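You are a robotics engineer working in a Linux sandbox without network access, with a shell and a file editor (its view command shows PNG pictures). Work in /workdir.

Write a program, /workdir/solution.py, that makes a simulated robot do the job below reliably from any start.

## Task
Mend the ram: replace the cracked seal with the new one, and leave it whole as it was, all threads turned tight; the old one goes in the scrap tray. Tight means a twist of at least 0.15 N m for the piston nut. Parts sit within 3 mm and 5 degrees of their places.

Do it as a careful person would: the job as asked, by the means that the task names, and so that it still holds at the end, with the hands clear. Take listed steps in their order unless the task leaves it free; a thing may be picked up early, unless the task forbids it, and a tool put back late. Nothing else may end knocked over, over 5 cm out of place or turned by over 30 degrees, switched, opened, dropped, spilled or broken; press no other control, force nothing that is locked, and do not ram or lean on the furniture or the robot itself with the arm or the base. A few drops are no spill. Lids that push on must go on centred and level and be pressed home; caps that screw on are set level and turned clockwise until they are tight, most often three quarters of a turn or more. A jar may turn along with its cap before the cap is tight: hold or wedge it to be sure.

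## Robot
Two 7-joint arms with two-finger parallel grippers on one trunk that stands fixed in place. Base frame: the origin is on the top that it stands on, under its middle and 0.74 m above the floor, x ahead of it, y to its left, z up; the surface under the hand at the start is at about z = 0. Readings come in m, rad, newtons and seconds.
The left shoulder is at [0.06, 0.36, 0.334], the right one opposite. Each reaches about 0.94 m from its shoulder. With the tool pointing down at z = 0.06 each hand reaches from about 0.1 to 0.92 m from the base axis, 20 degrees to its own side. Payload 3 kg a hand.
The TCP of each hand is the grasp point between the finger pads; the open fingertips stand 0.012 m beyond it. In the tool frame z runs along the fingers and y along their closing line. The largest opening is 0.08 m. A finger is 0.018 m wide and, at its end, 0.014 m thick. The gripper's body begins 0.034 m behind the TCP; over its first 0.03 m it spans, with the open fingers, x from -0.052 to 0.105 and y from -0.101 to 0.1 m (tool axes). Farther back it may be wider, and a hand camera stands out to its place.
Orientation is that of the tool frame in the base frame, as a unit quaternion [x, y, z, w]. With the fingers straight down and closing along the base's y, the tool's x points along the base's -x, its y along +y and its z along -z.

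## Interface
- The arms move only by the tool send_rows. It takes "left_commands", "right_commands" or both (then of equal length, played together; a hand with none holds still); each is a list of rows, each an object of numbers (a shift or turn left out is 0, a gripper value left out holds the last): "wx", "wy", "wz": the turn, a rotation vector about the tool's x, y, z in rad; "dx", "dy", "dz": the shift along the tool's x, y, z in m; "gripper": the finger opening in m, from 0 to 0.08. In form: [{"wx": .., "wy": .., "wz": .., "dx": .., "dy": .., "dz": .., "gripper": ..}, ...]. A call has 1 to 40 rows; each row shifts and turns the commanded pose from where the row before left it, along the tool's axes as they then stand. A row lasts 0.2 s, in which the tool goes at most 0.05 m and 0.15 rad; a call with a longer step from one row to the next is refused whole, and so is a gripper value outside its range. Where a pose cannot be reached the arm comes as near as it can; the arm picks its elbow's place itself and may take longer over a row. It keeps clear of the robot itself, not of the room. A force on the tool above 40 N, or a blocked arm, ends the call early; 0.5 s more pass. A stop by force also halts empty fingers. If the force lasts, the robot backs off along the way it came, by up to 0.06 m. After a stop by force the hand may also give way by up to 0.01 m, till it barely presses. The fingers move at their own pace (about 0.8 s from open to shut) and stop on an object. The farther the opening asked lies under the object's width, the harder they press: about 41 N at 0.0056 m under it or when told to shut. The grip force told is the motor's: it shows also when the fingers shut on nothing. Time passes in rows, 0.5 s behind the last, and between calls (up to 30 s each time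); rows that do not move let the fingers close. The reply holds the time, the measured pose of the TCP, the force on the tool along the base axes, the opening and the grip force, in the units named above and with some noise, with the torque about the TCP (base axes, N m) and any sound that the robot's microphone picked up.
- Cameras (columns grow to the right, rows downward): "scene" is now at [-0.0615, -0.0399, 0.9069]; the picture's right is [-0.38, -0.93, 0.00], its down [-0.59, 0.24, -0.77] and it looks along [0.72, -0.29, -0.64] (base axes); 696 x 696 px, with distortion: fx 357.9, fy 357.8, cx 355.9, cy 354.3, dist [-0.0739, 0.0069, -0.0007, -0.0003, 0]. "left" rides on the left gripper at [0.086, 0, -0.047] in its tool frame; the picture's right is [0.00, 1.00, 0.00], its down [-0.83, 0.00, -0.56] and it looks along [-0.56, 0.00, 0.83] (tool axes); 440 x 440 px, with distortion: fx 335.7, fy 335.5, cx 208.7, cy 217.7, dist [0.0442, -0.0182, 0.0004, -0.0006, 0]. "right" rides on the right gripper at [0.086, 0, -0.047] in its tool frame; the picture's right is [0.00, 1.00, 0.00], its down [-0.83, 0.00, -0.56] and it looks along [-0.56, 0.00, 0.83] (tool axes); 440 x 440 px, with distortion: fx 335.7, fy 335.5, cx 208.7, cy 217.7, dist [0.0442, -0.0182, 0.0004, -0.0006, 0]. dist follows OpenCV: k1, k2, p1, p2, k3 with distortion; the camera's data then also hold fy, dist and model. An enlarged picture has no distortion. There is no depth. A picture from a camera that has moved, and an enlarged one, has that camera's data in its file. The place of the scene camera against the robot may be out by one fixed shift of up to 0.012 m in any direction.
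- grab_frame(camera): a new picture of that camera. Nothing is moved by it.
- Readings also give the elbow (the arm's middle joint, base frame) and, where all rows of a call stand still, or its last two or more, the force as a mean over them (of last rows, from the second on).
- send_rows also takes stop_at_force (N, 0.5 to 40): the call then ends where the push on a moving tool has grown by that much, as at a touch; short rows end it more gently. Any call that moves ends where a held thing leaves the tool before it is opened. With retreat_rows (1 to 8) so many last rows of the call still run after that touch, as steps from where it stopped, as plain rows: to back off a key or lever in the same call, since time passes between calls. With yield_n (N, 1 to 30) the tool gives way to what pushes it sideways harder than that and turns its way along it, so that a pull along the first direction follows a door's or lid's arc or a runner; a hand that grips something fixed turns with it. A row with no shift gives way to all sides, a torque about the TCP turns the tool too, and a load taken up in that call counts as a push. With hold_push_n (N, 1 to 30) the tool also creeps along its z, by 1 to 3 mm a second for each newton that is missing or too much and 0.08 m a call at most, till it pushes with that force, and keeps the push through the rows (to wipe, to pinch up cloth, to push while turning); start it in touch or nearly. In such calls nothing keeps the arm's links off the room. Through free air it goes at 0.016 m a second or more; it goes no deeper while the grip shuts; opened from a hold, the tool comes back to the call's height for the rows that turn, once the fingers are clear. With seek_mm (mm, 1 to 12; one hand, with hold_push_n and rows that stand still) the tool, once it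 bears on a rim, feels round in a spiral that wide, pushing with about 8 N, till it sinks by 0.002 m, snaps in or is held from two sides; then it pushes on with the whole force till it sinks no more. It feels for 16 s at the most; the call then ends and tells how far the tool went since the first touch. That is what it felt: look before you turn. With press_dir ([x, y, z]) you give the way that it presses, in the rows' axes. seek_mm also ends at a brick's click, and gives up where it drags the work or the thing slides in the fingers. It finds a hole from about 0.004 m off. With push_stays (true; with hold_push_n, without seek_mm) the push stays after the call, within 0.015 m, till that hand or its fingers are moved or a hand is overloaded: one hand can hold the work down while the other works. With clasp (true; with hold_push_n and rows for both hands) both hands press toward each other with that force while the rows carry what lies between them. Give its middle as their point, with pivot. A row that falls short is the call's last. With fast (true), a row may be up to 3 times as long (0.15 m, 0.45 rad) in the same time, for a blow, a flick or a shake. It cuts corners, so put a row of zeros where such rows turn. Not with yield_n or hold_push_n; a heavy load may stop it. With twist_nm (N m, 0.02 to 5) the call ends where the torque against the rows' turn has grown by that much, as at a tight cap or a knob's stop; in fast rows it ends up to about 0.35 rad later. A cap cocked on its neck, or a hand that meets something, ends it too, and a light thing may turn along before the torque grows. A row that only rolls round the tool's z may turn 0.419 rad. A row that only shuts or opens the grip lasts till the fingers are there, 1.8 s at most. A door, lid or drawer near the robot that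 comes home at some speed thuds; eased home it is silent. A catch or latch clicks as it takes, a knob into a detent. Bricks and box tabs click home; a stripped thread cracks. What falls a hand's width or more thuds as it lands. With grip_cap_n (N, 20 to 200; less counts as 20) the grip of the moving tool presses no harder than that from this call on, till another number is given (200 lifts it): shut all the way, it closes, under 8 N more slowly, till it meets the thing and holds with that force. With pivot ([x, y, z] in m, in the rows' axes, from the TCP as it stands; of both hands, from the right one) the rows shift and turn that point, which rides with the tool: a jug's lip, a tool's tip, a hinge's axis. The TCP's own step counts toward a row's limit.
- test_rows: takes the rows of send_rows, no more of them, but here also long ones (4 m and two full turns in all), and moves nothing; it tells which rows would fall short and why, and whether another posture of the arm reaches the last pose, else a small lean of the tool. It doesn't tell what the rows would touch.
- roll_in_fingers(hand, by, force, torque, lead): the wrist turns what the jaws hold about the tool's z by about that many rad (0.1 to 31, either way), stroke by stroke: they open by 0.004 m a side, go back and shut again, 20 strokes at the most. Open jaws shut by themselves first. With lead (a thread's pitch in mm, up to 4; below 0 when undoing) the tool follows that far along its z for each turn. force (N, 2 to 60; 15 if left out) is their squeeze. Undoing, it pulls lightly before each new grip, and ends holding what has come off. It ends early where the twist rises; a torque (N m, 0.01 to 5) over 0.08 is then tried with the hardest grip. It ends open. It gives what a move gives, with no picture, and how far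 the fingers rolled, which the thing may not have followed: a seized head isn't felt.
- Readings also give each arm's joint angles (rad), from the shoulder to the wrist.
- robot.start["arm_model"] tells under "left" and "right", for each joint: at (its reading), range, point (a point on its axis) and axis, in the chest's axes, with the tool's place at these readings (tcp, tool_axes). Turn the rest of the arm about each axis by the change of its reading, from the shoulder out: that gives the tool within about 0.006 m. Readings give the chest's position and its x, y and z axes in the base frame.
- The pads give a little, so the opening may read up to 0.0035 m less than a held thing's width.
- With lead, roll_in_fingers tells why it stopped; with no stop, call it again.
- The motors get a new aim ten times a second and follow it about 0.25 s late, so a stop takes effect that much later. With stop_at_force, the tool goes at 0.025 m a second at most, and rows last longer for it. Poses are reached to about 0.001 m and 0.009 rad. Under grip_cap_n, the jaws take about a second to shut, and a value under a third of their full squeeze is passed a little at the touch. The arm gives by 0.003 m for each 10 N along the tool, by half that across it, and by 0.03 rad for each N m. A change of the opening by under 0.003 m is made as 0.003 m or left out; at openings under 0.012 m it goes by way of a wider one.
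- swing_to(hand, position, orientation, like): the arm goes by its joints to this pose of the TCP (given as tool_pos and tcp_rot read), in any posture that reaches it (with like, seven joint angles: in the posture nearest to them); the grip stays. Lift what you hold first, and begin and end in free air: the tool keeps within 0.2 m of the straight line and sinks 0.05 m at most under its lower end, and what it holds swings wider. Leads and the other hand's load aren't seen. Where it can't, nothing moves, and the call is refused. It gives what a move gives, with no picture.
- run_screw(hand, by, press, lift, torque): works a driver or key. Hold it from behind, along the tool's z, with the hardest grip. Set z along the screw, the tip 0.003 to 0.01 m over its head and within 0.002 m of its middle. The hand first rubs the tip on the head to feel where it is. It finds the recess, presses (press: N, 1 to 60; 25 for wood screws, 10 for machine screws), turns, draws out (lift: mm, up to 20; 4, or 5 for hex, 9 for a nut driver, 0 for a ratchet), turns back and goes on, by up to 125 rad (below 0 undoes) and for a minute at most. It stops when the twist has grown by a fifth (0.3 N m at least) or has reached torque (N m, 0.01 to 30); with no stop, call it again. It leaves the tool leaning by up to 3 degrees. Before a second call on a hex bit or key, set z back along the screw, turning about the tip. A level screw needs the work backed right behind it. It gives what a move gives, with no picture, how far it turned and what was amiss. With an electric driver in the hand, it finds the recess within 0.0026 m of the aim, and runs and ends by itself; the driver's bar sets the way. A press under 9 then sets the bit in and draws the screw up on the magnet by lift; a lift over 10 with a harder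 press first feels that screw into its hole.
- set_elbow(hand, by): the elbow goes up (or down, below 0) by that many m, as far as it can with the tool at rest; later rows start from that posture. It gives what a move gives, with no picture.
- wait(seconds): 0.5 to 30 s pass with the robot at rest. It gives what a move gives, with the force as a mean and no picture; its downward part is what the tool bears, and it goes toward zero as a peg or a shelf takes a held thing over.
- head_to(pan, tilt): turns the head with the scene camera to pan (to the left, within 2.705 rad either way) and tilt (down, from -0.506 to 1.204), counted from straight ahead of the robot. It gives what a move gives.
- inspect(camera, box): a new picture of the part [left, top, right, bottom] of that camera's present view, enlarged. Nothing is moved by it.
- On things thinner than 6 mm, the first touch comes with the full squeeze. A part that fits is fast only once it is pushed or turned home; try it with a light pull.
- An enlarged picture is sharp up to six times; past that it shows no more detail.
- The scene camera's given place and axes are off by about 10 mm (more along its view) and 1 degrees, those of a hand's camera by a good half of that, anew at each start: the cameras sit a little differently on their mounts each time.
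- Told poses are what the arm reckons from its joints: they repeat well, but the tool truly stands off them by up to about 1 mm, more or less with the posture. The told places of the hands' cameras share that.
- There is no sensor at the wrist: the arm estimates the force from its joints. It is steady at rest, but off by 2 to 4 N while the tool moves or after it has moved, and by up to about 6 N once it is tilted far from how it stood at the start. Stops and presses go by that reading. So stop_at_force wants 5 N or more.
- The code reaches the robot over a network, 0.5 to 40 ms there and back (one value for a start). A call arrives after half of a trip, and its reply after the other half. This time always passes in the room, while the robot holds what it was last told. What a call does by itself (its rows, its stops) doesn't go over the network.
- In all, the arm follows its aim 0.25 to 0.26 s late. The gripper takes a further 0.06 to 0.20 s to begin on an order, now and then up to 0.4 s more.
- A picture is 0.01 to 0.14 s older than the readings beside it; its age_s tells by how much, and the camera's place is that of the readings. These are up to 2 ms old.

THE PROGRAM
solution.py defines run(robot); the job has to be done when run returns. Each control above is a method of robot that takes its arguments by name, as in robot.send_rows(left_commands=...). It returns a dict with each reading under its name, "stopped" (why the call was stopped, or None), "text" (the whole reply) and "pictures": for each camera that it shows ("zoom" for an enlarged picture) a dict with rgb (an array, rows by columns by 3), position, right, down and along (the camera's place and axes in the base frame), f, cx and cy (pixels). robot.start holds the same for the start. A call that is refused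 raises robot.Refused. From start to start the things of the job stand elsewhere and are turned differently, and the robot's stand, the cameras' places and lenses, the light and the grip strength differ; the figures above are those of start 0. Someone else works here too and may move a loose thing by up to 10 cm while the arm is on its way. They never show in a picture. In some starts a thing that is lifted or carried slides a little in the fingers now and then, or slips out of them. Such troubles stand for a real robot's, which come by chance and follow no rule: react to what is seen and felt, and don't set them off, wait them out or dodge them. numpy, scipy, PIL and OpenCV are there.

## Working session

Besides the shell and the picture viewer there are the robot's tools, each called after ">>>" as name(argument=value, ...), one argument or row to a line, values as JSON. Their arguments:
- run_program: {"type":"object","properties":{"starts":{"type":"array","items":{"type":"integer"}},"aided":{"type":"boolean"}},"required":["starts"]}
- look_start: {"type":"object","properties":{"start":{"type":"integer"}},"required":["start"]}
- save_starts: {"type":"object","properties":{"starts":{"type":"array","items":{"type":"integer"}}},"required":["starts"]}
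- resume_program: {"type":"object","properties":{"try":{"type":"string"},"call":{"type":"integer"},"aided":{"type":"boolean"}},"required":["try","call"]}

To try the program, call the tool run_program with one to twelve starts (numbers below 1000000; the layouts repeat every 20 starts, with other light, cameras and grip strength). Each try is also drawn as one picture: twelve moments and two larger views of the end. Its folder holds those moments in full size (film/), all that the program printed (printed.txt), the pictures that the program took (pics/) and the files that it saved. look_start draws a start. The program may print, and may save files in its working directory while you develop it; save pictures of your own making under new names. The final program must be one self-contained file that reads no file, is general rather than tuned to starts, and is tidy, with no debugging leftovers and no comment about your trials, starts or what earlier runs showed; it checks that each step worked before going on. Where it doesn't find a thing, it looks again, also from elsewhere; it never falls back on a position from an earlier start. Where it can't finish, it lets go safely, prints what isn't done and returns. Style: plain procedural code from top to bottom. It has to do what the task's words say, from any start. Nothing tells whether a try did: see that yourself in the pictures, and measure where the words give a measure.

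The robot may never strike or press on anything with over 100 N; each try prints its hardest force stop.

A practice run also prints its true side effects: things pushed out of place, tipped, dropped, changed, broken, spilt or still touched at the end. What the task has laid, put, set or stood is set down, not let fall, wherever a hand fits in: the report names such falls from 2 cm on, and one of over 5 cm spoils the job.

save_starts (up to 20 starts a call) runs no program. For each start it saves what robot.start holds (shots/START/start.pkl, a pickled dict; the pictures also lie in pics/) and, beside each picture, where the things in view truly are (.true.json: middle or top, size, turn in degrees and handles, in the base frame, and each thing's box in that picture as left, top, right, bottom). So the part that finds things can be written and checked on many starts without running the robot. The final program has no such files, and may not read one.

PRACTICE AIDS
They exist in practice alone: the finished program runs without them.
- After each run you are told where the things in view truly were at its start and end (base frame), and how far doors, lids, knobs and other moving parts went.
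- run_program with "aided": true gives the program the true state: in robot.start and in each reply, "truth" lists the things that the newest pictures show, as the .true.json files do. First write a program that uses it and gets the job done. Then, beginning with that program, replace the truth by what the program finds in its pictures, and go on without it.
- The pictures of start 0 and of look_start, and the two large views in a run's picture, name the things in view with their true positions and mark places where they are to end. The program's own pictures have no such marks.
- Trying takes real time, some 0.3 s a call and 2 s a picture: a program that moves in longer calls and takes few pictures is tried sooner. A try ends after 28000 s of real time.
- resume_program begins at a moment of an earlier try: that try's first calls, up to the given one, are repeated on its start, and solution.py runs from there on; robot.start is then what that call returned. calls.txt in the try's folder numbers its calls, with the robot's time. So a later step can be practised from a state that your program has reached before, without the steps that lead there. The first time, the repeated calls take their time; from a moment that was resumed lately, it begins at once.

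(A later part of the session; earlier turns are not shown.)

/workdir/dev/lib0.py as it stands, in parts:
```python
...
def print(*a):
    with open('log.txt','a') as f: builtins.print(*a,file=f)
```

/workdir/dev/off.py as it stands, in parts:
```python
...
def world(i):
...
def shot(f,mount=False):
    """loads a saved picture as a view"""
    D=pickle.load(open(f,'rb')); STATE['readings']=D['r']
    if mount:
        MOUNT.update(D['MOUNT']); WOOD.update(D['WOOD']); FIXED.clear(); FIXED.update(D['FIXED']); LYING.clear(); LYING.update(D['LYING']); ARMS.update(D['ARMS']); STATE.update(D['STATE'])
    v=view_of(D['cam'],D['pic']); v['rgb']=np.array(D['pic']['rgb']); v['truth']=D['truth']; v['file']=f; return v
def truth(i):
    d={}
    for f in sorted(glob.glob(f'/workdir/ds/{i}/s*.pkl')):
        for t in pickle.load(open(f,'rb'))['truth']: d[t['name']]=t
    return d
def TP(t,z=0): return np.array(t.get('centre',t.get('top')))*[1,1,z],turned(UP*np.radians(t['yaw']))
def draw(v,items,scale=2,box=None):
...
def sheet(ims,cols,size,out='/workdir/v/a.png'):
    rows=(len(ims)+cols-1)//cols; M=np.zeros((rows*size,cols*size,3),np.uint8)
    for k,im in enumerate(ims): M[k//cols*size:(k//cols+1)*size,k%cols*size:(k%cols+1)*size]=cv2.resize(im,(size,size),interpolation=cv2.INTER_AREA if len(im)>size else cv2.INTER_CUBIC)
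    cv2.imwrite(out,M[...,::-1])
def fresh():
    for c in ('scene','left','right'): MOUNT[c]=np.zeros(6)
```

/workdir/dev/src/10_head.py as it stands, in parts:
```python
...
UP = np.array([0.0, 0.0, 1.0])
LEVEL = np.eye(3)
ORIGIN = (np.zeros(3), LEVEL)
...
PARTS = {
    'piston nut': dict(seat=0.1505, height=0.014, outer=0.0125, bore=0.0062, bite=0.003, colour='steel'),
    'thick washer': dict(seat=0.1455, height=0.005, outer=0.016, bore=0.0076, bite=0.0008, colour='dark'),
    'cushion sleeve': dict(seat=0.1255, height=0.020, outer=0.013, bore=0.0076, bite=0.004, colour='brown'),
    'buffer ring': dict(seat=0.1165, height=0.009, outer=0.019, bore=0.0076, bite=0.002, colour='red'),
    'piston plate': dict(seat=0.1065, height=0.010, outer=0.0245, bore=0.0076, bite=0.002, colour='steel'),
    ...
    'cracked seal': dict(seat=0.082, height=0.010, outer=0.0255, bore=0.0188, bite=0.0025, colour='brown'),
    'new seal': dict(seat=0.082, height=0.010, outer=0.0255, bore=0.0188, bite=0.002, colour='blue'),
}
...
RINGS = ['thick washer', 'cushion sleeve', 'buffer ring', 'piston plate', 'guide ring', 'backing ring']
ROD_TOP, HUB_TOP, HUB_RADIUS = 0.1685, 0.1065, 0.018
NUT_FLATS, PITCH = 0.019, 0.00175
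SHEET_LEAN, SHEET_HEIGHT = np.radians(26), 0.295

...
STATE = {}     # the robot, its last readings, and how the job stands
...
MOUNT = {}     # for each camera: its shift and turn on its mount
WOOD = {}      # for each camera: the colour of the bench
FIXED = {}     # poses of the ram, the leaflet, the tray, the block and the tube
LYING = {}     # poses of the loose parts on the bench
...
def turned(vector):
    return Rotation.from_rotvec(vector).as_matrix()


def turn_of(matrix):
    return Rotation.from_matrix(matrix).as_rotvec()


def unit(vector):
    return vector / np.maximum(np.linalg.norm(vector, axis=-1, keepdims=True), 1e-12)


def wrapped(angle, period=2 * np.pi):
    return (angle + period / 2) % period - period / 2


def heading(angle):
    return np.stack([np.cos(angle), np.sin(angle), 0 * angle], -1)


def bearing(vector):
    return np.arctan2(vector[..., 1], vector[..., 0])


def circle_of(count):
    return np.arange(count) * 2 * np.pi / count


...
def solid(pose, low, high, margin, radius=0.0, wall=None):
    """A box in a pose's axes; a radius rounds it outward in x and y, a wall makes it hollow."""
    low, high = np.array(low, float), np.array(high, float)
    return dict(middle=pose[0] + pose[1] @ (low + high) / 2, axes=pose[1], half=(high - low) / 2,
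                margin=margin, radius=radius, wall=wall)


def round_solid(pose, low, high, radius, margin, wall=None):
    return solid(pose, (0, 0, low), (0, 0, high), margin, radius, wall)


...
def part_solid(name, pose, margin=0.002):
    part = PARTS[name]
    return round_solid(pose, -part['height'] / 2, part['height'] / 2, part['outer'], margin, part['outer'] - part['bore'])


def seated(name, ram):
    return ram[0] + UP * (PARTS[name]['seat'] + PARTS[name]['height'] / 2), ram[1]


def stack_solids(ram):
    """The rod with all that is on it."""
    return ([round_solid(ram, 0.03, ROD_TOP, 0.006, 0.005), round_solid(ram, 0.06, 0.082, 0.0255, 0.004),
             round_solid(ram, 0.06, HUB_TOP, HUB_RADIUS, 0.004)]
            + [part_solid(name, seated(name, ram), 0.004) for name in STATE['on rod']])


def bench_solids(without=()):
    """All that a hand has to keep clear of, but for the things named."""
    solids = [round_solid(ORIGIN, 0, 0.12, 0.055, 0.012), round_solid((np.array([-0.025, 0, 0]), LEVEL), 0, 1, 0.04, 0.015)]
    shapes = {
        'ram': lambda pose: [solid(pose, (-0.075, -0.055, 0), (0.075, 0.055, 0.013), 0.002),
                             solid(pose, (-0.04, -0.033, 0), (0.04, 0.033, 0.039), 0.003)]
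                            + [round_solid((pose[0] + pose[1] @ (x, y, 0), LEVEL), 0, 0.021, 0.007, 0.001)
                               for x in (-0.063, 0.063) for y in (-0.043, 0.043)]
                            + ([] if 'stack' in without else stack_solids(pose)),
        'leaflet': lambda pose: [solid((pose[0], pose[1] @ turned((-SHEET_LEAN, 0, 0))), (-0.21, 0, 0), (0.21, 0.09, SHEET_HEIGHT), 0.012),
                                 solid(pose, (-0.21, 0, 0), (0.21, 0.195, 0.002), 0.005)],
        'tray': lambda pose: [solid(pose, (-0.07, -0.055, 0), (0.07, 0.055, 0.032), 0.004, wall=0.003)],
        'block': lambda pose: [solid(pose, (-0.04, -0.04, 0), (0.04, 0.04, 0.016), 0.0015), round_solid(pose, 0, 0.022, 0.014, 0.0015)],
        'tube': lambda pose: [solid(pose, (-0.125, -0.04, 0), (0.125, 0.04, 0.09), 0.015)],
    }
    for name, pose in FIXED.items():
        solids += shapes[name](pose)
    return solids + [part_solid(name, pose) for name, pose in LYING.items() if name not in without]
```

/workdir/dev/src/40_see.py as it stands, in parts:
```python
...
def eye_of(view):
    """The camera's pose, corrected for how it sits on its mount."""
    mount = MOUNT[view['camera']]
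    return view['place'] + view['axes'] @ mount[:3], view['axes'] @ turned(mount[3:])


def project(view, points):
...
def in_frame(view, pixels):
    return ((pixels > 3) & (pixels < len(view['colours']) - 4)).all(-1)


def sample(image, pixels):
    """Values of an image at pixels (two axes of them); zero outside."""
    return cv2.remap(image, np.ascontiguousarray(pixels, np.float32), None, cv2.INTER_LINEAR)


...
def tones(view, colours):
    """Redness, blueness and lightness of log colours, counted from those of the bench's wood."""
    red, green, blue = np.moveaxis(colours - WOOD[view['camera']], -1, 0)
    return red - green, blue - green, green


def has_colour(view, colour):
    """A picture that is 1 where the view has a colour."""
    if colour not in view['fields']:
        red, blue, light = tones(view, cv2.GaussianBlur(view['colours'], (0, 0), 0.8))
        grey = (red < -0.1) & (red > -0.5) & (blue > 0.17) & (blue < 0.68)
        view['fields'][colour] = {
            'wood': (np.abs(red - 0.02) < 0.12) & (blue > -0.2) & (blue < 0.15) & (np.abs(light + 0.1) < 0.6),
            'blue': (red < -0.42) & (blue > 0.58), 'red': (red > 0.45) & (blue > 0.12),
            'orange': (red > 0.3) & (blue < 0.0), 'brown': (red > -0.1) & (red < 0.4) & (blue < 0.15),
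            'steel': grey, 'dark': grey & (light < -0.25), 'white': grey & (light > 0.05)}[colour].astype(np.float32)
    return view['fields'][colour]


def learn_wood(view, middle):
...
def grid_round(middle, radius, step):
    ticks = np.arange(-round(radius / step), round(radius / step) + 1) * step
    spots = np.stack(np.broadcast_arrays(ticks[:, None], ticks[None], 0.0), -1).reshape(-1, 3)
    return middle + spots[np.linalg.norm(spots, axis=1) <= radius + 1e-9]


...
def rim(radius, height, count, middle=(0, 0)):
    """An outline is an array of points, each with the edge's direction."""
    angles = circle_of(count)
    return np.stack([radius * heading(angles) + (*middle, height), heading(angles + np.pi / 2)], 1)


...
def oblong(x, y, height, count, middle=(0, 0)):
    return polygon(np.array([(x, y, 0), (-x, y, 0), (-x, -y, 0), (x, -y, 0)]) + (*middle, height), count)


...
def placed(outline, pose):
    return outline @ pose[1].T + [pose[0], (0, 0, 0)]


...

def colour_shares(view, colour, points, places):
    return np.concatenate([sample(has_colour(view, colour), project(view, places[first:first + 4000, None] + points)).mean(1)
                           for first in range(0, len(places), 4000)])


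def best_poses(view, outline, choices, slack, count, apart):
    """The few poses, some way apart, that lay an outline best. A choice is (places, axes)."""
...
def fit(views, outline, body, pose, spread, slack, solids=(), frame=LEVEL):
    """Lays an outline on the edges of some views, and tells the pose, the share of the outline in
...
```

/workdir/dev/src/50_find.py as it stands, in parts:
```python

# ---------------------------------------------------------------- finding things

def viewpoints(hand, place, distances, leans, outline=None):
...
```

View /workdir/v/a.png

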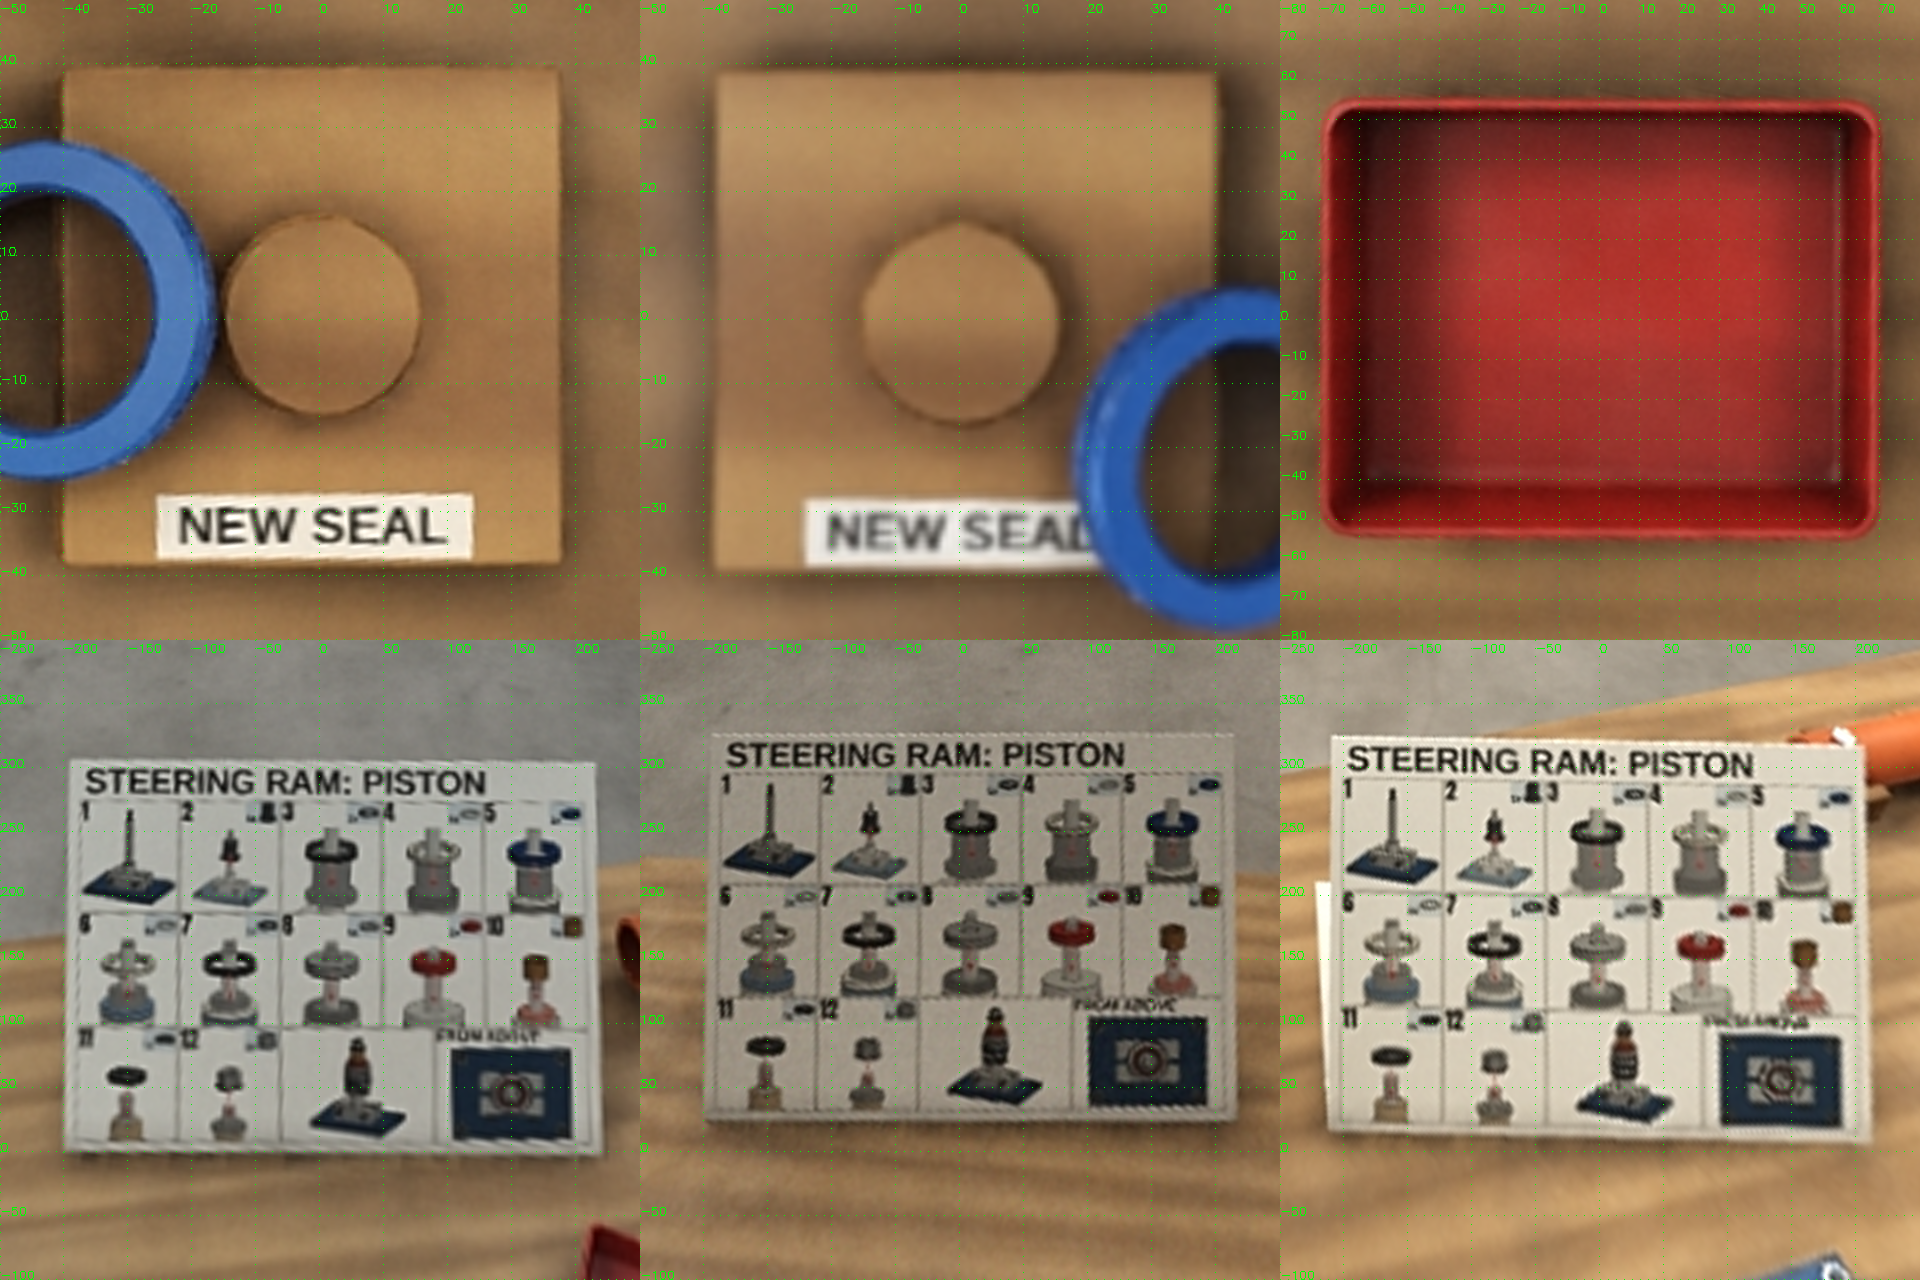

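```bash
cd /workdir && python - <<'EOF'
s=open('dev/src/10_head.py').read()
s=s.replace("ROD_TOP, HUB_TOP, HUB_RADIUS = 0.1685,","ROD_TOP, HUB_TOP, HUB_RADIUS = 0.169,").replace("np.radians(26), 0.295","np.radians(26), 0.297")
i=s.index('def stack_solids')
s=s[:i]+'''def stack_solids(ram):
    """The rod with all that is on it."""
    return ([round_solid(ram, 0.03, ROD_TOP, 0.005, 0.006), round_solid(ram, 0.06, 0.082, 0.025, 0.004),
             round_solid(ram, 0.06, HUB_TOP, HUB_RADIUS, 0.004)]
            + [part_solid(name, seated(name, ram), 0.004) for name in STATE['on rod']])


def sheet_of(leaflet):
    return leaflet[0], leaflet[1] @ turned((-SHEET_LEAN, 0, 0))


def solids_of(name, pose):
    """What stands fast on the bench, as solids."""
    if name == 'ram':
        return ([solid(pose, (-0.075, -0.055, 0), (0.075, 0.055, 0.012), 0.002),
                 solid(pose, (-0.04, -0.026, 0), (0.04, 0.026, 0.038), 0.003),
                 solid(pose, (-0.033, -0.033, 0), (0.033, 0.033, 0.031), 0.002)]
                + [round_solid((pose[0] + pose[1] @ (*bolt, 0), LEVEL), 0, 0.02, 0.006, 0.002) for bolt in BOLTS])
    if name == 'leaflet':
        return [solid(sheet_of(pose), (-0.21, 0, 0), (0.21, 0.06, SHEET_HEIGHT), 0.012),
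                solid(pose, (-0.21, 0.13, 0), (0.21, 0.195, 0.2), 0.012)]
    if name == 'tray':
        return [solid(pose, (-0.07, -0.055, 0), (0.07, 0.055, 0.032), 0.004, wall=0.003)]
    if name == 'block':
        return [solid(pose, (-0.04, -0.04, 0), (0.04, 0.04, 0.01), 0.0015), round_solid(pose, 0, 0.016, 0.015, 0.0015)]
    return [solid(pose, (-0.125, -0.04, 0), (0.125, 0.04, 0.09), 0.015)]


def bench_solids(without=()):
    """All that a hand has to keep clear of, the head's mast included, but for the things named."""
    solids = [round_solid(ORIGIN, 0, 0.12, 0.055, 0.012), round_solid((np.array([-0.025, 0, 0]), LEVEL), 0, 1, 0.04, 0.015)]
    for name, pose in FIXED.items():
        solids += solids_of(name, pose) * (name not in without)
    if 'ram' in FIXED and 'stack' not in without:
        solids += stack_solids(FIXED['ram'])
    return solids + [part_solid(name, pose) for name, pose in LYING.items() if name not in without]
'''
s=s.replace("SHEET_LEAN, SHEET_HEIGHT =","BOLTS = list(itertools.product((-0.063, 0.063), (-0.043, 0.043)))\nSHEET_LEAN, SHEET_HEIGHT =")
open('dev/src/10_head.py','w').write(s)
s=open('dev/src/40_see.py').read()
s=s.replace("""def colour_shares(view, colour, points, places):
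    return np.concatenate([sample(has_colour(view, colour), project(view, places[first:first + 4000, None] + points)).mean(1)
                           for first in range(0, len(places), 4000)])
""","""def colour_shares(view, colour, points, places):
    \"\"\"For many places: the share of some points round each that show a colour.\"\"\"
    return np.concatenate([[]] + [sample(has_colour(view, colour), project(view, places[first:first + 4000, None] + points)).mean(1)
                                  for first in range(0, len(places), 4000)])
""")
s=s.replace("'blue': (red < -0.42) & (blue > 0.58), 'red': (red > 0.45) & (blue > 0.12),","'blue': (red < -0.38) & (blue > 0.55), 'red': (red > 0.38) & (blue > 0.1),")
open('dev/src/40_see.py','w').write(s)
s=open('dev/src/50_find.py').read()
s=s.replace('''# ---------------------------------------------------------------- finding things
''','''# ---------------------------------------------------------------- finding the ram and what stands round it

def ram_outline():
    edges = [oblong(0.075, 0.055, 0.012, 10), rim(0.0049, ROD_TOP, 16)]
    edges += [rim(0.0083, 0.0144, 12, bolt) for bolt in BOLTS]
    edges += [oblong(0.04, 0.0116, 0.038, 5, (0, side)) for side in (-0.0144, 0.0144)]
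    edges += [rim(PARTS[name]['outer'], PARTS[name]['seat'] + PARTS[name]['height'], 24)
              for name in ('thick washer', 'buffer ring', 'piston plate') if name in STATE['on rod']]
    return np.concatenate(edges)


def patch(xs, ys, z=0.0):
    return np.array([(x, y, z) for x in xs for y in ys])


def looks_of(name):
    """A thing's outline, patches of colour on it, and the turn after which it looks the same."""
    if name == 'ram':
        return ram_outline(), [('blue', patch((-0.052, -0.025, 0, 0.025, 0.052), (-0.042, 0.042), 0.012))], np.pi
    if name == 'tray':
        return oblong(0.0695, 0.0545, 0.032, 12), [('red', patch((-0.055, -0.02, 0.02, 0.055), (-0.04, 0, 0.04), 0.032))], np.pi
    if name == 'block':
        outline = [oblong(0.04, 0.04, 0.01, 8), rim(0.015, 0.016, 16), oblong(0.0254, 0.005, 0.01, 6, (0, -0.034))]
        return np.concatenate(outline), [('steel', patch((-0.016, 0, 0.016), (-0.034,), 0.01)),
                                         ('wood', patch((-0.02, 0, 0.02), (-0.055, -0.015), 0.01))], 2 * np.pi
    if name == 'leaflet':
        upright = np.zeros(3), turned((np.pi / 2 - SHEET_LEAN, 0, 0))
        outline = [oblong(0.21, SHEET_HEIGHT / 2, 0, 25, (0, SHEET_HEIGHT / 2)), oblong(0.047, 0.036, 0, 5, (0.141, 0.049))]
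        across = np.linspace(-0.18, 0.18, 7)
        return placed(np.concatenate(outline), upright), [('wood', patch(across, (-0.02,))),
                                                          ('steel', patch(across, (0.02, 0.1, 0.2, 0.27)) @ upright[1].T)], 2 * np.pi
    return oblong(0.115, 0.03, 0.05, 8), [('orange', patch(np.linspace(-0.09, 0.09, 7), (0,), 0.06))], np.pi


def sight(view, name, pose, reach, turn, spread=(0.01, 0.01, 0, 0, 0, 0.1)):
    """Finds a thing near a pose: its pose and the share of its outline that is there."""
    outline = looks_of(name)[0]
    choices = [(grid_round(pose[0] + UP * rise, reach, 0.002), turned(UP * yaw) @ pose[1])
               for rise in {-spread[2], 0, spread[2]} for yaw in np.linspace(-turn, turn, 2 * int(turn / 0.04) + 1)]
    results = [fit([view], outline, lambda pose: solids_of(name, pose) + stack_solids(pose) * (name == 'ram'), start, spread, 0.004,
                   bench_solids((name, 'stack') if name == 'ram' else (name,)))
               for start in best_poses(view, outline, choices, 0.003, 3, 0.004)]
    return max(((pose, found * min(1, 2.5 * seen)) for pose, found, seen in results), key=lambda result: result[1])


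def spot(view, name):
    """Finds a thing anywhere in reach in a picture from the head, or None."""
    outline, patches, period = looks_of(name)
    spots = grid_round(np.array([0.3, 0, 0]), 0.95, 0.008)
    spots = spots[in_frame(view, project(view, spots)) & (np.linalg.norm(spots, axis=1) < 1.25)]
    choices = []
    for yaw in np.arange(0, period, 0.07):
        places, axes = spots, turned(UP * yaw)
        for colour, points in patches:
            places = places[colour_shares(view, colour, points @ axes.T, places) > 0.45]
        choices.append((places, axes))
    for pose in best_poses(view, outline, choices, 0.008, 3, 0.04):
        if name == 'tube':
            return pose
        pose, found = sight(view if name == 'leaflet' else close_up(pose[0] + UP * 0.04, 0.15, view), name, pose, 0.016, 0.12)
        if found > 0.5:
            return pose
    return None


def calibrate(views, ram, known):
    """Finds how a camera sits on its mount from its views of the ram, which stands level on the bench.

    known is how far the given pose of the ram may be off. Tells the ram's pose, or None.
    """
    camera, middle = views[0]['camera'], UP * 0.1
    sightings = [(view, *sight(view, 'ram', ram, 0.04, 0.05, (0.01, 0.01, 0.01, 0.02, 0.02, 0.03))) for view in views]
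    spread = np.array([0.005, 0.005, 0.008, 0.008, 0.008, 0.008, known, known, 0.0004, 5 * known])
    effects, misses = [np.diag(1 / spread)], [np.r_[-MOUNT[camera], np.zeros(4)] / spread]
    for view, pose, found in sightings:
        if found > 0.55:
            eye, axes = eye_of(view)
            seen = pose[0] + pose[1] @ middle
            effect = np.zeros((6, 10))
            effect[:3, :3] = effect[3:, 3:6] = axes
            effect[:3, 3:6], effect[:3, 6:9], effect[5, 9] = np.cross(axes.T, seen - eye).T, -LEVEL, -1
            noise = np.array([0.0005, 0.0005, 0.0004, 0.002, 0.002, 0.001])
            effects.append(effect / noise[:, None])
            misses.append(np.r_[ram[0] + middle - seen, turn_of(ram[1] @ pose[1].T)] / noise)
    if len(effects) - 1 < min(3, len(views)):
        return None
    change = np.linalg.lstsq(np.vstack(effects), np.concatenate(misses), rcond=None)[0]
    MOUNT[camera] = MOUNT[camera] + change[:6]
    return ram[0] + change[6:9] * (1, 1, 0), turned(UP * change[9]) @ ram[1]

''')
open('dev/src/50_find.py','w').write(s)
EOF
cat > dev/t7.py <<'EOF'
exec(open('/workdir/dev/off.py').read())
def close_up(place,radius,view):
    return Z if in_frame(Z,project(Z,place+0.08*heading(circle_of(8)))).all() else view
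def err(p,tp,per): return None if p is None else (np.round((p[0]-tp[0])[:2]*1000,1).tolist(),round(float(np.degrees(wrapped(bearing(p[1][:,0])-bearing(tp[1][:,0]),per))),1))
ims=[]
for i in range(20):
    world(i); FIXED.clear(); LYING.clear(); fresh(); T=truth(i); t0=time.time()
    V=[shot(f) for f in sorted(glob.glob(f'ds/{i}/s*.pkl'))]; v,Z=V[:2]; learn_wood(v,np.array([0.35,-0.1,0]))
    tp=TP(T['piston nut']); p=spot(v,'ram'); e0=err(p,tp,np.pi); p=calibrate([Z],p,0.03); e1=err(p,tp,np.pi); FIXED['ram']=p
    P={h:calibrate(vs,p,0.03) for h,vs in (('right',V[2:6]),('left',V[7:11]))}
    FIXED['ram']=calibrate([Z],P['right'],0.0003)
    c,R=TP(T['leaflet']); TT={'leaflet':((c-R@[0,0.0965,0],R),2*np.pi),'tray':(TP(T['scrap tray']),np.pi),'block':(TP(T['seal block']),2*np.pi)}
    out=[]
    for n in ('leaflet','tray','block','tube'):
        q=spot(v,n)
        if q is not None: FIXED[n]=q
        out.append(err(q,*TT[n]) if n in TT else (q and np.round(q[0][:2],2).tolist()))
    print(i,e0,e1,[err(x,tp,np.pi) for x in P.values()],'|',*out,round(time.time()-t0))
    ims.append(draw(v,[placed(looks_of(n)[0],q) for n,q in FIXED.items()],2,(FIXED['ram'][0],0.55)))
    pickle.dump((MOUNT,FIXED,WOOD,P),open(f'dev/cal{i}.pkl','wb'))
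sheet(ims,5,400)
EOF
python dev/t7.py
```

```text
Traceback (most recent call last):
  File "/workdir/dev/t7.py", line 9, in <module>
    tp=TP(T['piston nut']); p=spot(v,'ram'); e0=err(p,tp,np.pi); p=calibrate([Z],p,0.03); e1=err(p,tp,np.pi); FIXED['ram']=p
                                                                   ~~~~~~~~~^^^^^^^^^^^^
  File "/workdir/dev/src/50_find.py", line 73, in calibrate
    sightings = [(view, *sight(view, 'ram', ram, 0.04, 0.05, (0.01, 0.01, 0.01, 0.02, 0.02, 0.03))) for view in views]
                         ~~~~~^^^^^^^^^^^^^^^^^^^^^^^^^^^^^^^^^^^^^^^^^^^^^^^^^^^^^^^^^^^^^^^^^^^^
  File "/workdir/dev/src/50_find.py", line 39, in sight
    choices = [(grid_round(pose[0] + UP * rise, reach, 0.002), turned(UP * yaw) @ pose[1])
                           ~~~~^^^
TypeError: 'NoneType' object is not subscriptable
```

```bash
cd /workdir && cat > dev/t8.py <<'EOF'
exec(open('/workdir/dev/t7.py').read().split('ims=[]')[0])
ims=[]
for i in range(20):
    world(i); FIXED.clear(); LYING.clear(); fresh(); T=truth(i); t0=time.time()
    v,Z=[shot(f) for f in sorted(glob.glob(f'ds/{i}/s*.pkl'))[:2]]; learn_wood(v,np.array([0.35,-0.1,0])); tp=TP(T['piston nut'])
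    p,f=sight(Z,'ram',tp,0.04,0.05); p2,f2=sight(Z,'ram',tp,0.04,0.05,(0.01,0.01,0.01,0.02,0.02,0.03))
    col=sample(v['colours'],project(v,p[0]+looks_of('ram')[1][0][1]@p[1].T)[None])[0]
    print(i,err(p,tp,np.pi),round(f,2),round(f2,2),np.median(np.array(tones(v,col)),1),colour_shares(v,'blue',looks_of('ram')[1][0][1]@p[1].T,p[0][None]))
    ims.append(draw(Z,[placed(ram_outline(),p2)],3,(p[0]+UP*0.07,0.12)))
sheet(ims[:8],4,480)
EOF
python dev/t8.py
```

```text
0 ([-8.0, -8.0], 0.0) 0.0 0.0 [-0.601  0.663 -0.347] [0.884]
1 ([-15.6, 14.2], -0.5) 0.85 0.92 [-0.432  0.52  -0.245] [0.312]
2 ([18.0, -6.0], 0.0) 0.0 0.0 [-0.522  0.587 -0.305] [0.654]
3 ([-1.3, -11.2], -0.5) 0.9 0.92 [-0.458  0.547 -0.298] [0.432]
4 ([0.5, 1.8], -0.9) 0.72 0.88 [-0.516  0.591 -0.255] [0.725]
5 ([3.4, -7.5], 0.4) 0.79 0.92 [-0.484  0.559 -0.326] [0.527]
6 ([-22.0, 2.0], 0.0) 0.0 0.0 [-0.582  0.638 -0.361] [0.853]
7 ([-6.2, -8.1], 0.1) 0.86 0.92 [-0.488  0.558 -0.284] [0.538]
8 ([25.7, 8.5], 0.1) 0.69 0.88 [-0.481  0.554 -0.223] [0.526]
9 ([-4.5, 23.3], -0.6) 0.76 0.88 [-0.493  0.548 -0.291] [0.52]
10 ([-14.3, 14.9], 0.4) 0.84 0.92 [-0.475  0.547 -0.301] [0.465]
11 ([11.8, 0.9], 0.9) 0.76 0.86 [-0.531  0.597 -0.277] [0.665]
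12 ([14.0, -18.0], 0.0) 0.0 0.0 [-0.568  0.642 -0.359] [0.978]
13 ([-4.0, 8.0], 0.0) 0.0 0.0 [-0.61   0.679 -0.391] [1.]
14 ([-2.8, 4.2], 0.2) 0.79 0.89 [-0.491  0.563 -0.217] [0.595]
15 ([0.0, 2.0], 0.0) 0.0 0.0 [-0.515  0.609 -0.29 ] [0.894]
16 ([-7.6, -3.6], -0.9) 0.62 0.72 [-0.532  0.588 -0.254] [0.715]
17 ([8.3, 18.6], -1.1) 0.69 0.88 [-0.526  0.589 -0.257] [0.66]
18 ([6.0, -8.0], 0.0) 0.0 0.0 [-0.528  0.582 -0.323] [0.695]
19 ([4.0, 12.0], 0.0) 0.0 0.0 [-0.571  0.639 -0.374] [0.959]
```

View /workdir/v/a.png

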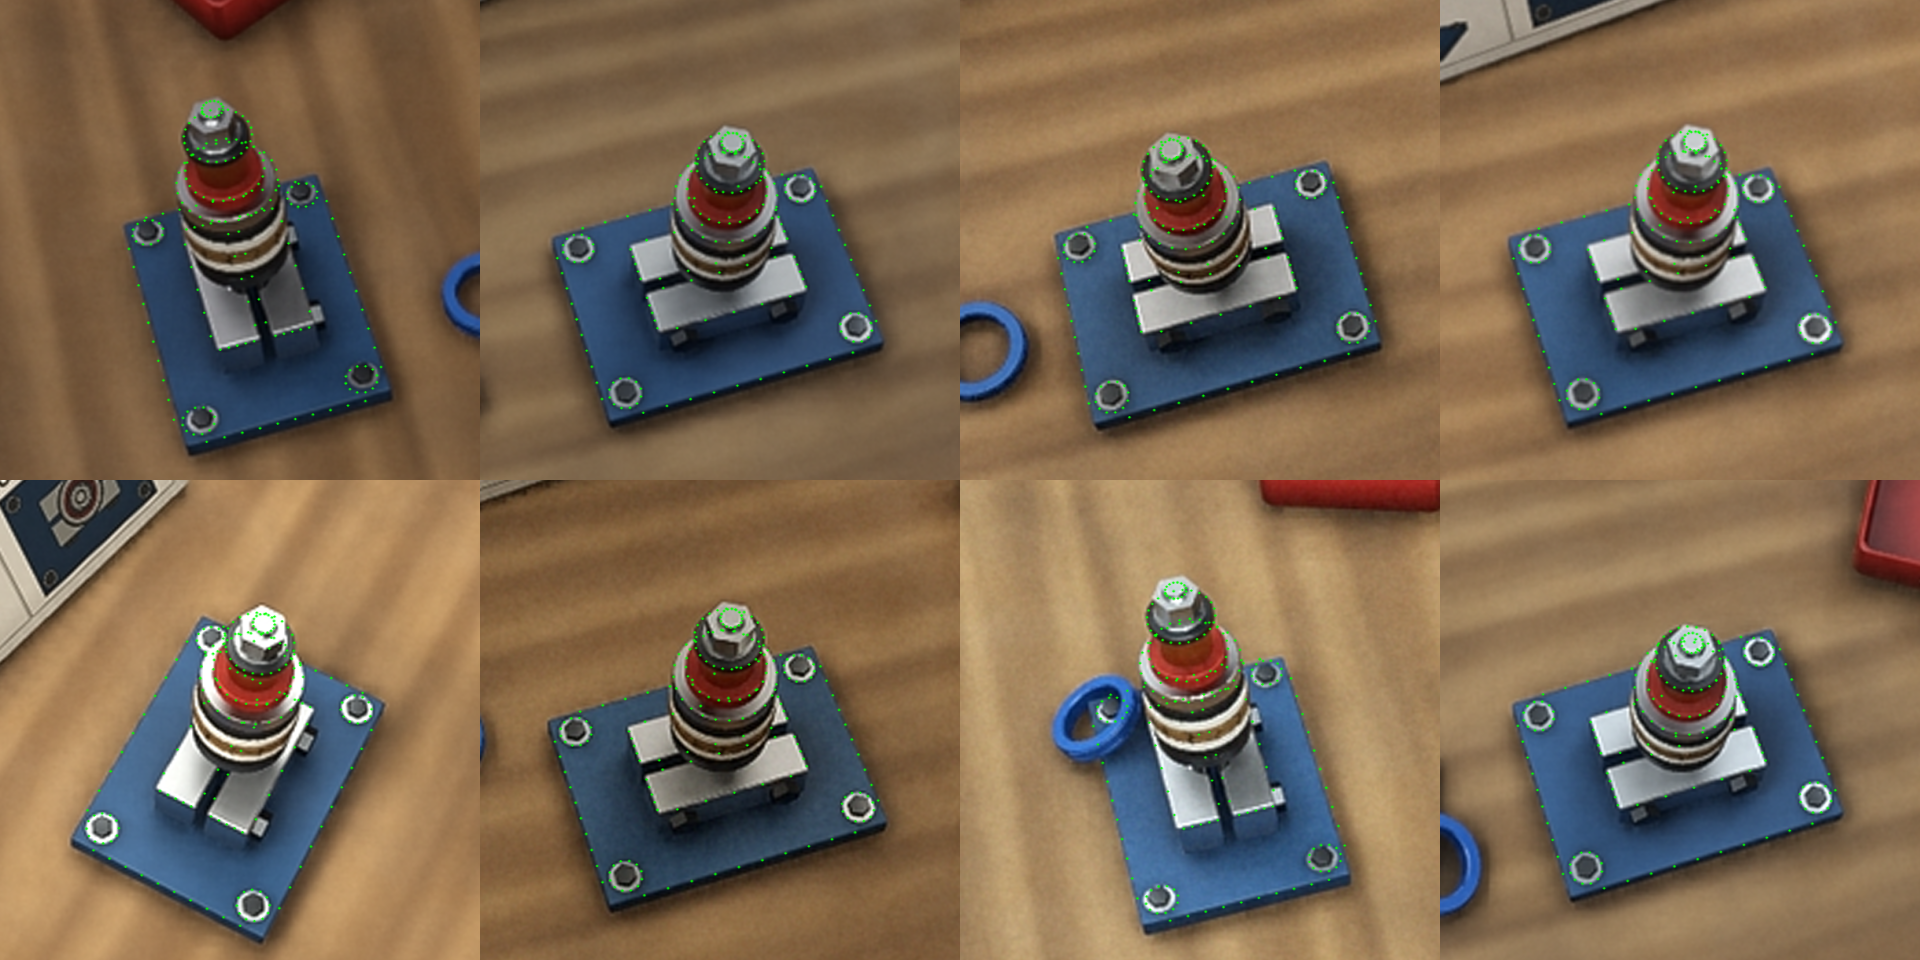

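```bash
cd /workdir && python - <<'EOF'
s=open('dev/src/10_head.py').read()
s=s.replace("""    solids = [round_solid(ORIGIN, 0, 0.12, 0.055, 0.012), round_solid((np.array([-0.025, 0, 0]), LEVEL), 0, 1, 0.04, 0.015)]
""","""    solids = [round_solid(ORIGIN, 0, 0.12, 0.055, 0.012), round_solid((np.array([-0.025, 0, 0]), LEVEL), 0, 0.55, 0.04, 0.015)]
""")
open('dev/src/10_head.py','w').write(s)
EOF
cat > dev/t9.py <<'EOF'
exec(open('/workdir/dev/t7.py').read().split('ims=[]')[0])
S={}
def add(n,v,pts):
    px=project(v,pts); px=px[in_frame(v,px)]
    if len(px)>3: S.setdefault((n,v['camera']=='scene'),[]).append(np.median(np.array(tones(v,sample(v['colours'],px[None])[0])),1))
for i in range(20):
    world(i); FIXED.clear(); LYING.clear(); fresh(); T=truth(i); tp=TP(T['piston nut'])
    V=[shot(f) for f in sorted(glob.glob(f'ds/{i}/s*.pkl'))]; v,Z=V[:2]; learn_wood(v,np.array([0.35,-0.1,0]))
    assert calibrate([Z],tp,0.0003) is not None
    for vs in (V[2:6],V[7:11]): calibrate(vs,tp,0.03); learn_wood(vs[0],tp[0])
    ring=lambda r,z,c=tp[0]:c+r*heading(circle_of(16))+UP*z
    for w in V:
        add('plate',w,tp[0]+looks_of('ram')[1][0][1]@tp[1].T)
        add('clamp',w,tp[0]+patch((-0.035,0.035),(-0.02,-0.01,0.01,0.02),0.038)@tp[1].T)
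        if T['new seal']['tilt']<3: add('seal',w,ring(0.022,0.005,np.array(T['new seal']['centre'])))
        p=TP(T['scrap tray']); add('tray',w,p[0]+looks_of('tray')[1][0][1]@p[1].T)
        c,R=TP(T['leaflet']); add('leaflet',w,c-R@[0,0.0965,0]+looks_of('leaflet')[1][1][1]@R.T)
        p=TP(T['seal block']); add('block',w,p[0]+patch((-0.02,0,0.02),(-0.022,0.022,0.03),0.01)@p[1].T)
        add('label',w,p[0]+patch((-0.023,-0.016,0,0.016,0.023),(-0.034,),0.01)@p[1].T)
        add('nut',w,ring(0.003,0.169)); 
        if w['camera']!='scene' and w['axes'][2,2]<-0.95:
            d=unit((eye_of(w)[0]-tp[0])*[1,1,0]); a=bearing(d)+np.linspace(-0.6,0.6,7)
            for n,r,z in (('washer',0.0143,0.1505),('buffer',0.0165,0.1255),('pplate',0.022,0.1165)): add(n,w,tp[0]+r*heading(a)+UP*z)
        add('wood',w,tp[0]+0.13*heading(circle_of(24)))
for k in sorted(S): a=np.array(S[k]); print(k,len(a),'red',np.percentile(a[:,0],(2,50,98)),'blue',np.percentile(a[:,1],(2,50,98)),'b-r',np.percentile(a[:,1]-a[:,0],(2,50,98)),'light',np.percentile(a[:,2],(2,50,98)))
EOF
python dev/t9.py
```

```text
('block', False) 137 red [-0.198 -0.025  0.023] blue [-0.076  0.001  0.297] b-r [-0.088  0.028  0.501] light [-0.913  0.194  0.378]
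('block', True) 40 red [-0.026  0.002  0.034] blue [-0.072 -0.051  0.032] b-r [-0.098 -0.056  0.048] light [-0.044  0.133  0.227]
('buffer', False) 99 red [0.564 0.709 0.817] blue [0.139 0.172 0.225] b-r [-0.668 -0.537 -0.365] light [-1.294 -0.826 -0.452]
('clamp', False) 187 red [-0.262 -0.244  0.165] blue [0.279 0.337 0.362] b-r [0.126 0.582 0.619] light [-0.271  0.332  0.633]
('clamp', True) 40 red [-0.259 -0.235 -0.198] blue [0.291 0.322 0.344] b-r [0.493 0.561 0.597] light [-0.168  0.233  0.507]
('label', False) 115 red [-0.247 -0.23  -0.178] blue [0.271 0.304 0.326] b-r [0.453 0.531 0.57 ] light [-0.961  0.364  0.66 ]
('label', True) 40 red [-0.236 -0.204 -0.156] blue [0.225 0.276 0.33 ] b-r [0.382 0.481 0.554] light [0.197 0.421 0.603]
('leaflet', False) 52 red [-0.222 -0.199 -0.176] blue [0.243 0.28  0.303] b-r [0.433 0.477 0.519] light [-0.967  0.189  0.387]
('leaflet', True) 40 red [-0.21  -0.192 -0.172] blue [0.232 0.251 0.284] b-r [0.404 0.444 0.492] light [0.066 0.2   0.319]
('nut', False) 162 red [-0.272 -0.246 -0.207] blue [0.306 0.34  0.379] b-r [0.535 0.586 0.637] light [-0.167  0.326  0.818]
('nut', True) 40 red [-0.265 -0.242 -0.198] blue [0.283 0.326 0.364] b-r [0.498 0.571 0.625] light [0.303 0.449 0.75 ]
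('plate', False) 187 red [-0.622 -0.553 -0.463] blue [0.569 0.626 0.667] b-r [1.026 1.18  1.287] light [-0.436 -0.257 -0.08 ]
('plate', True) 40 red [-0.613 -0.537 -0.443] blue [0.534 0.599 0.68 ] b-r [0.977 1.128 1.293] light [-0.406 -0.319 -0.214]
('pplate', False) 100 red [-0.272 -0.225 -0.026] blue [0.299 0.339 0.383] b-r [0.373 0.564 0.649] light [-0.965  0.215  0.48 ]
('seal', False) 81 red [-0.892 -0.726 -0.529] blue [0.646 0.775 0.896] b-r [1.199 1.491 1.778] light [-0.221  0.023  0.252]
('seal', True) 16 red [-0.818 -0.552 -0.405] blue [0.593 0.718 0.873] b-r [1.008 1.262 1.689] light [-0.278 -0.115  0.031]
('tray', False) 84 red [-0.238  0.692  0.928] blue [0.241 0.278 0.32 ] b-r [-0.672 -0.412  0.556] light [-1.127 -0.825 -0.394]
('tray', True) 40 red [0.504 0.712 0.94 ] blue [0.234 0.262 0.282] b-r [-0.671 -0.456 -0.23 ] light [-1.133 -0.902 -0.54 ]
('washer', False) 96 red [-0.289 -0.255  0.008] blue [0.309 0.368 0.392] b-r [0.289 0.62  0.671] light [-0.937 -0.626 -0.37 ]
('wood', False) 211 red [-0.032 -0.011  0.007] blue [-0.004  0.024  0.063] b-r [-0.003  0.036  0.092] light [-0.151  0.007  0.148]
('wood', True) 40 red [-0.013 -0.002  0.011] blue [-0.008  0.003  0.019] b-r [-0.018  0.007  0.028] light [-0.097 -0.025  0.031]
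```

```bash
cd /workdir && python - <<'EOF'
s=open('dev/src/40_see.py').read()
s=s.replace("grey = (red < -0.1) & (red > -0.5) & (blue > 0.17) & (blue < 0.68)","grey = (red < -0.1) & (red > -0.4) & (blue > 0.15) & (blue < 0.5)")
s=s.replace("'blue': (red < -0.38) & (blue > 0.55), 'red': (red > 0.38) & (blue > 0.1),","'blue': blue - red > 0.8, 'red': (red > 0.28) & (blue > 0.08),")
open('dev/src/40_see.py','w').write(s)
EOF
python dev/t7.py
```

```text
0 ([-5.7, -7.4], 1.9) ([-2.8, 2.2], 0.9) [([-1.0, 0.7], -0.1), ([-1.1, 0.0], -0.1)] | ([-3.0, 0.1], 0.5) ([-1.0, 1.1], -0.3) ([-1.2, 1.2], 0.4) [1.01, 0.33] 19
1 ([-15.6, 13.9], -0.4) ([-5.8, 7.6], -0.4) [([-0.4, 0.8], 0.1), ([-0.1, 1.1], -0.2)] | ([3.9, 2.8], -0.0) ([-0.3, 3.8], -0.4) ([-0.9, 0.3], -0.2) [0.6, -0.6] 20
2 ([17.3, -5.6], -0.2) ([12.8, -5.1], -0.2) [([-0.5, -0.6], 0.0), ([-0.6, -0.4], 0.1)] | ([5.5, 0.3], -0.1) ([-2.0, -0.8], -0.3) ([0.6, 0.9], 0.1) [0.62, -0.42] 20
3 ([-1.2, -11.2], -0.5) ([-7.1, -8.1], -0.5) [([0.7, 0.4], -0.1), ([-0.2, 0.9], -0.3)] | ([5.0, 1.3], -0.3) ([-2.5, 2.0], -0.0) ([1.0, -0.1], -0.1) [0.66, -0.65] 21
4 ([0.4, 1.8], -0.9) ([-11.7, -9.3], -0.8) [([0.3, -0.0], -0.7), ([0.4, 0.6], -0.1)] | ([1.2, -3.2], 1.4) ([-5.0, 0.1], -1.8) ([1.8, 1.9], -0.2) [0.85, -0.32] 20
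5 ([3.4, -7.6], 0.4) ([6.2, 0.7], 0.2) [([0.7, -0.2], 0.2), ([1.0, 0.4], 0.2)] | ([4.8, 0.8], 0.5) ([-0.8, -0.7], -0.1) ([-0.1, -0.4], -0.4) [0.63, -0.62] 18
6 ([-20.5, 1.1], -0.4) ([-4.6, -2.9], -0.4) [([1.1, -0.0], -0.2), ([1.4, 1.0], 0.1)] | ([5.0, 2.5], 0.0) ([-0.3, -2.9], -0.0) ([1.1, -0.2], -0.2) None 18
7 ([-5.9, -8.3], -0.1) ([-6.4, -9.6], -0.1) [([-1.4, -0.3], -0.0), ([-0.9, -0.7], 0.0)] | ([3.1, -0.8], -0.4) ([-1.7, 2.0], 0.5) ([-1.7, -0.2], -0.8) [0.53, -0.55] 21
8 ([25.8, 8.6], 0.1) ([9.9, 2.5], 0.2) [([1.0, -1.0], 0.3), ([1.2, 0.1], 0.1)] | ([2.6, -3.4], 2.5) ([1.8, -0.7], 0.7) ([1.1, -2.3], 0.7) [0.88, -0.3] 20
9 ([-4.2, 23.4], -0.9) ([-3.7, 15.4], -0.5) [([0.2, -0.6], 0.5), ([1.2, -1.0], 0.1)] | ([5.7, 2.0], -0.0) ([-0.9, -1.6], 0.3) ([-1.0, 0.2], 0.4) [0.62, -0.62] 18
10 ([-14.4, 14.8], 0.6) ([-3.5, 10.9], 0.5) [([0.4, -0.7], 0.1), ([0.5, -1.3], 0.2)] | ([4.6, 0.7], -0.3) ([1.7, 2.2], 0.6) ([156.2, -138.6], 10.0) [0.64, -0.64] 19
11 ([12.0, 0.8], 0.6) ([3.7, 7.3], 0.5) [([0.5, -0.3], -0.1), ([0.7, -0.5], -0.0)] | ([4.8, -0.6], 0.6) ([2.3, 1.1], 0.5) ([0.1, 0.3], 0.9) [0.89, -0.22] 20
12 ([13.4, -18.0], -0.2) ([-0.6, -13.3], -0.5) [([0.1, -0.6], -0.1), ([0.3, -0.7], -0.1)] | ([0.6, -0.7], 0.7) ([-1.0, 1.1], -0.7) ([1.0, -0.5], 0.6) [1.01, 0.31] 18
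13 ([-4.5, 8.3], -0.3) ([3.3, 5.8], -0.3) [([-0.6, -1.0], -0.1), ([-0.3, -1.2], 0.0)] | ([-7.6, -9.9], 1.0) ([-2.4, -0.1], -0.6) ([1.1, -0.1], 0.4) [1.0, 0.33] 16
14 ([-3.0, 3.7], 0.3) ([7.6, 0.7], 0.1) [([0.7, -0.7], -0.2), ([1.2, -0.3], -0.1)] | ([2.8, 1.9], -0.0) ([-1.8, -1.0], -0.5) ([1.9, 0.2], 0.0) [0.88, -0.22] 18
15 ([-0.0, 1.1], 0.1) ([-3.5, -6.9], 0.2) [([-0.1, -0.9], -0.0), ([-0.2, -0.4], -0.1)] | ([-3.0, -0.7], 0.4) ([-0.6, -0.3], 0.6) ([0.6, -1.9], 0.1) [1.06, 0.31] 18
16 ([-10.4, -1.4], -0.5) ([-15.2, 0.7], -0.1) [([-0.0, -0.0], -0.2), ([0.9, 0.3], -0.0)] | ([0.1, 2.4], -0.4) ([-4.4, 0.4], -0.3) ([1.2, 0.5], 0.6) [0.86, -0.2] 16
17 ([8.6, 19.0], -0.7) ([0.2, 8.9], 0.1) [([-0.8, -1.0], 0.3), ([-0.4, -0.9], -0.1)] | ([225.4, 199.4], -178.1) ([0.4, 1.8], 0.6) ([-0.8, -1.8], 1.2) [0.88, -0.29] 17
18 ([7.1, -7.9], -0.2) ([10.6, -5.0], -0.3) [([-0.3, 1.1], -0.2), ([-0.1, 0.8], -0.2)] | ([4.0, 0.1], 0.0) ([-4.4, 3.2], -0.7) ([0.6, 1.4], -0.3) [0.67, -0.34] 18
19 ([4.5, 12.6], 0.2) ([3.3, 7.7], 0.3) [([-0.7, -0.6], 0.1), ([-0.4, -1.0], 0.0)] | ([112.7, 283.8], -179.9) ([-2.5, -0.1], 0.0) ([-0.1, -1.3], 0.3) [1.01, 0.31] 16
```

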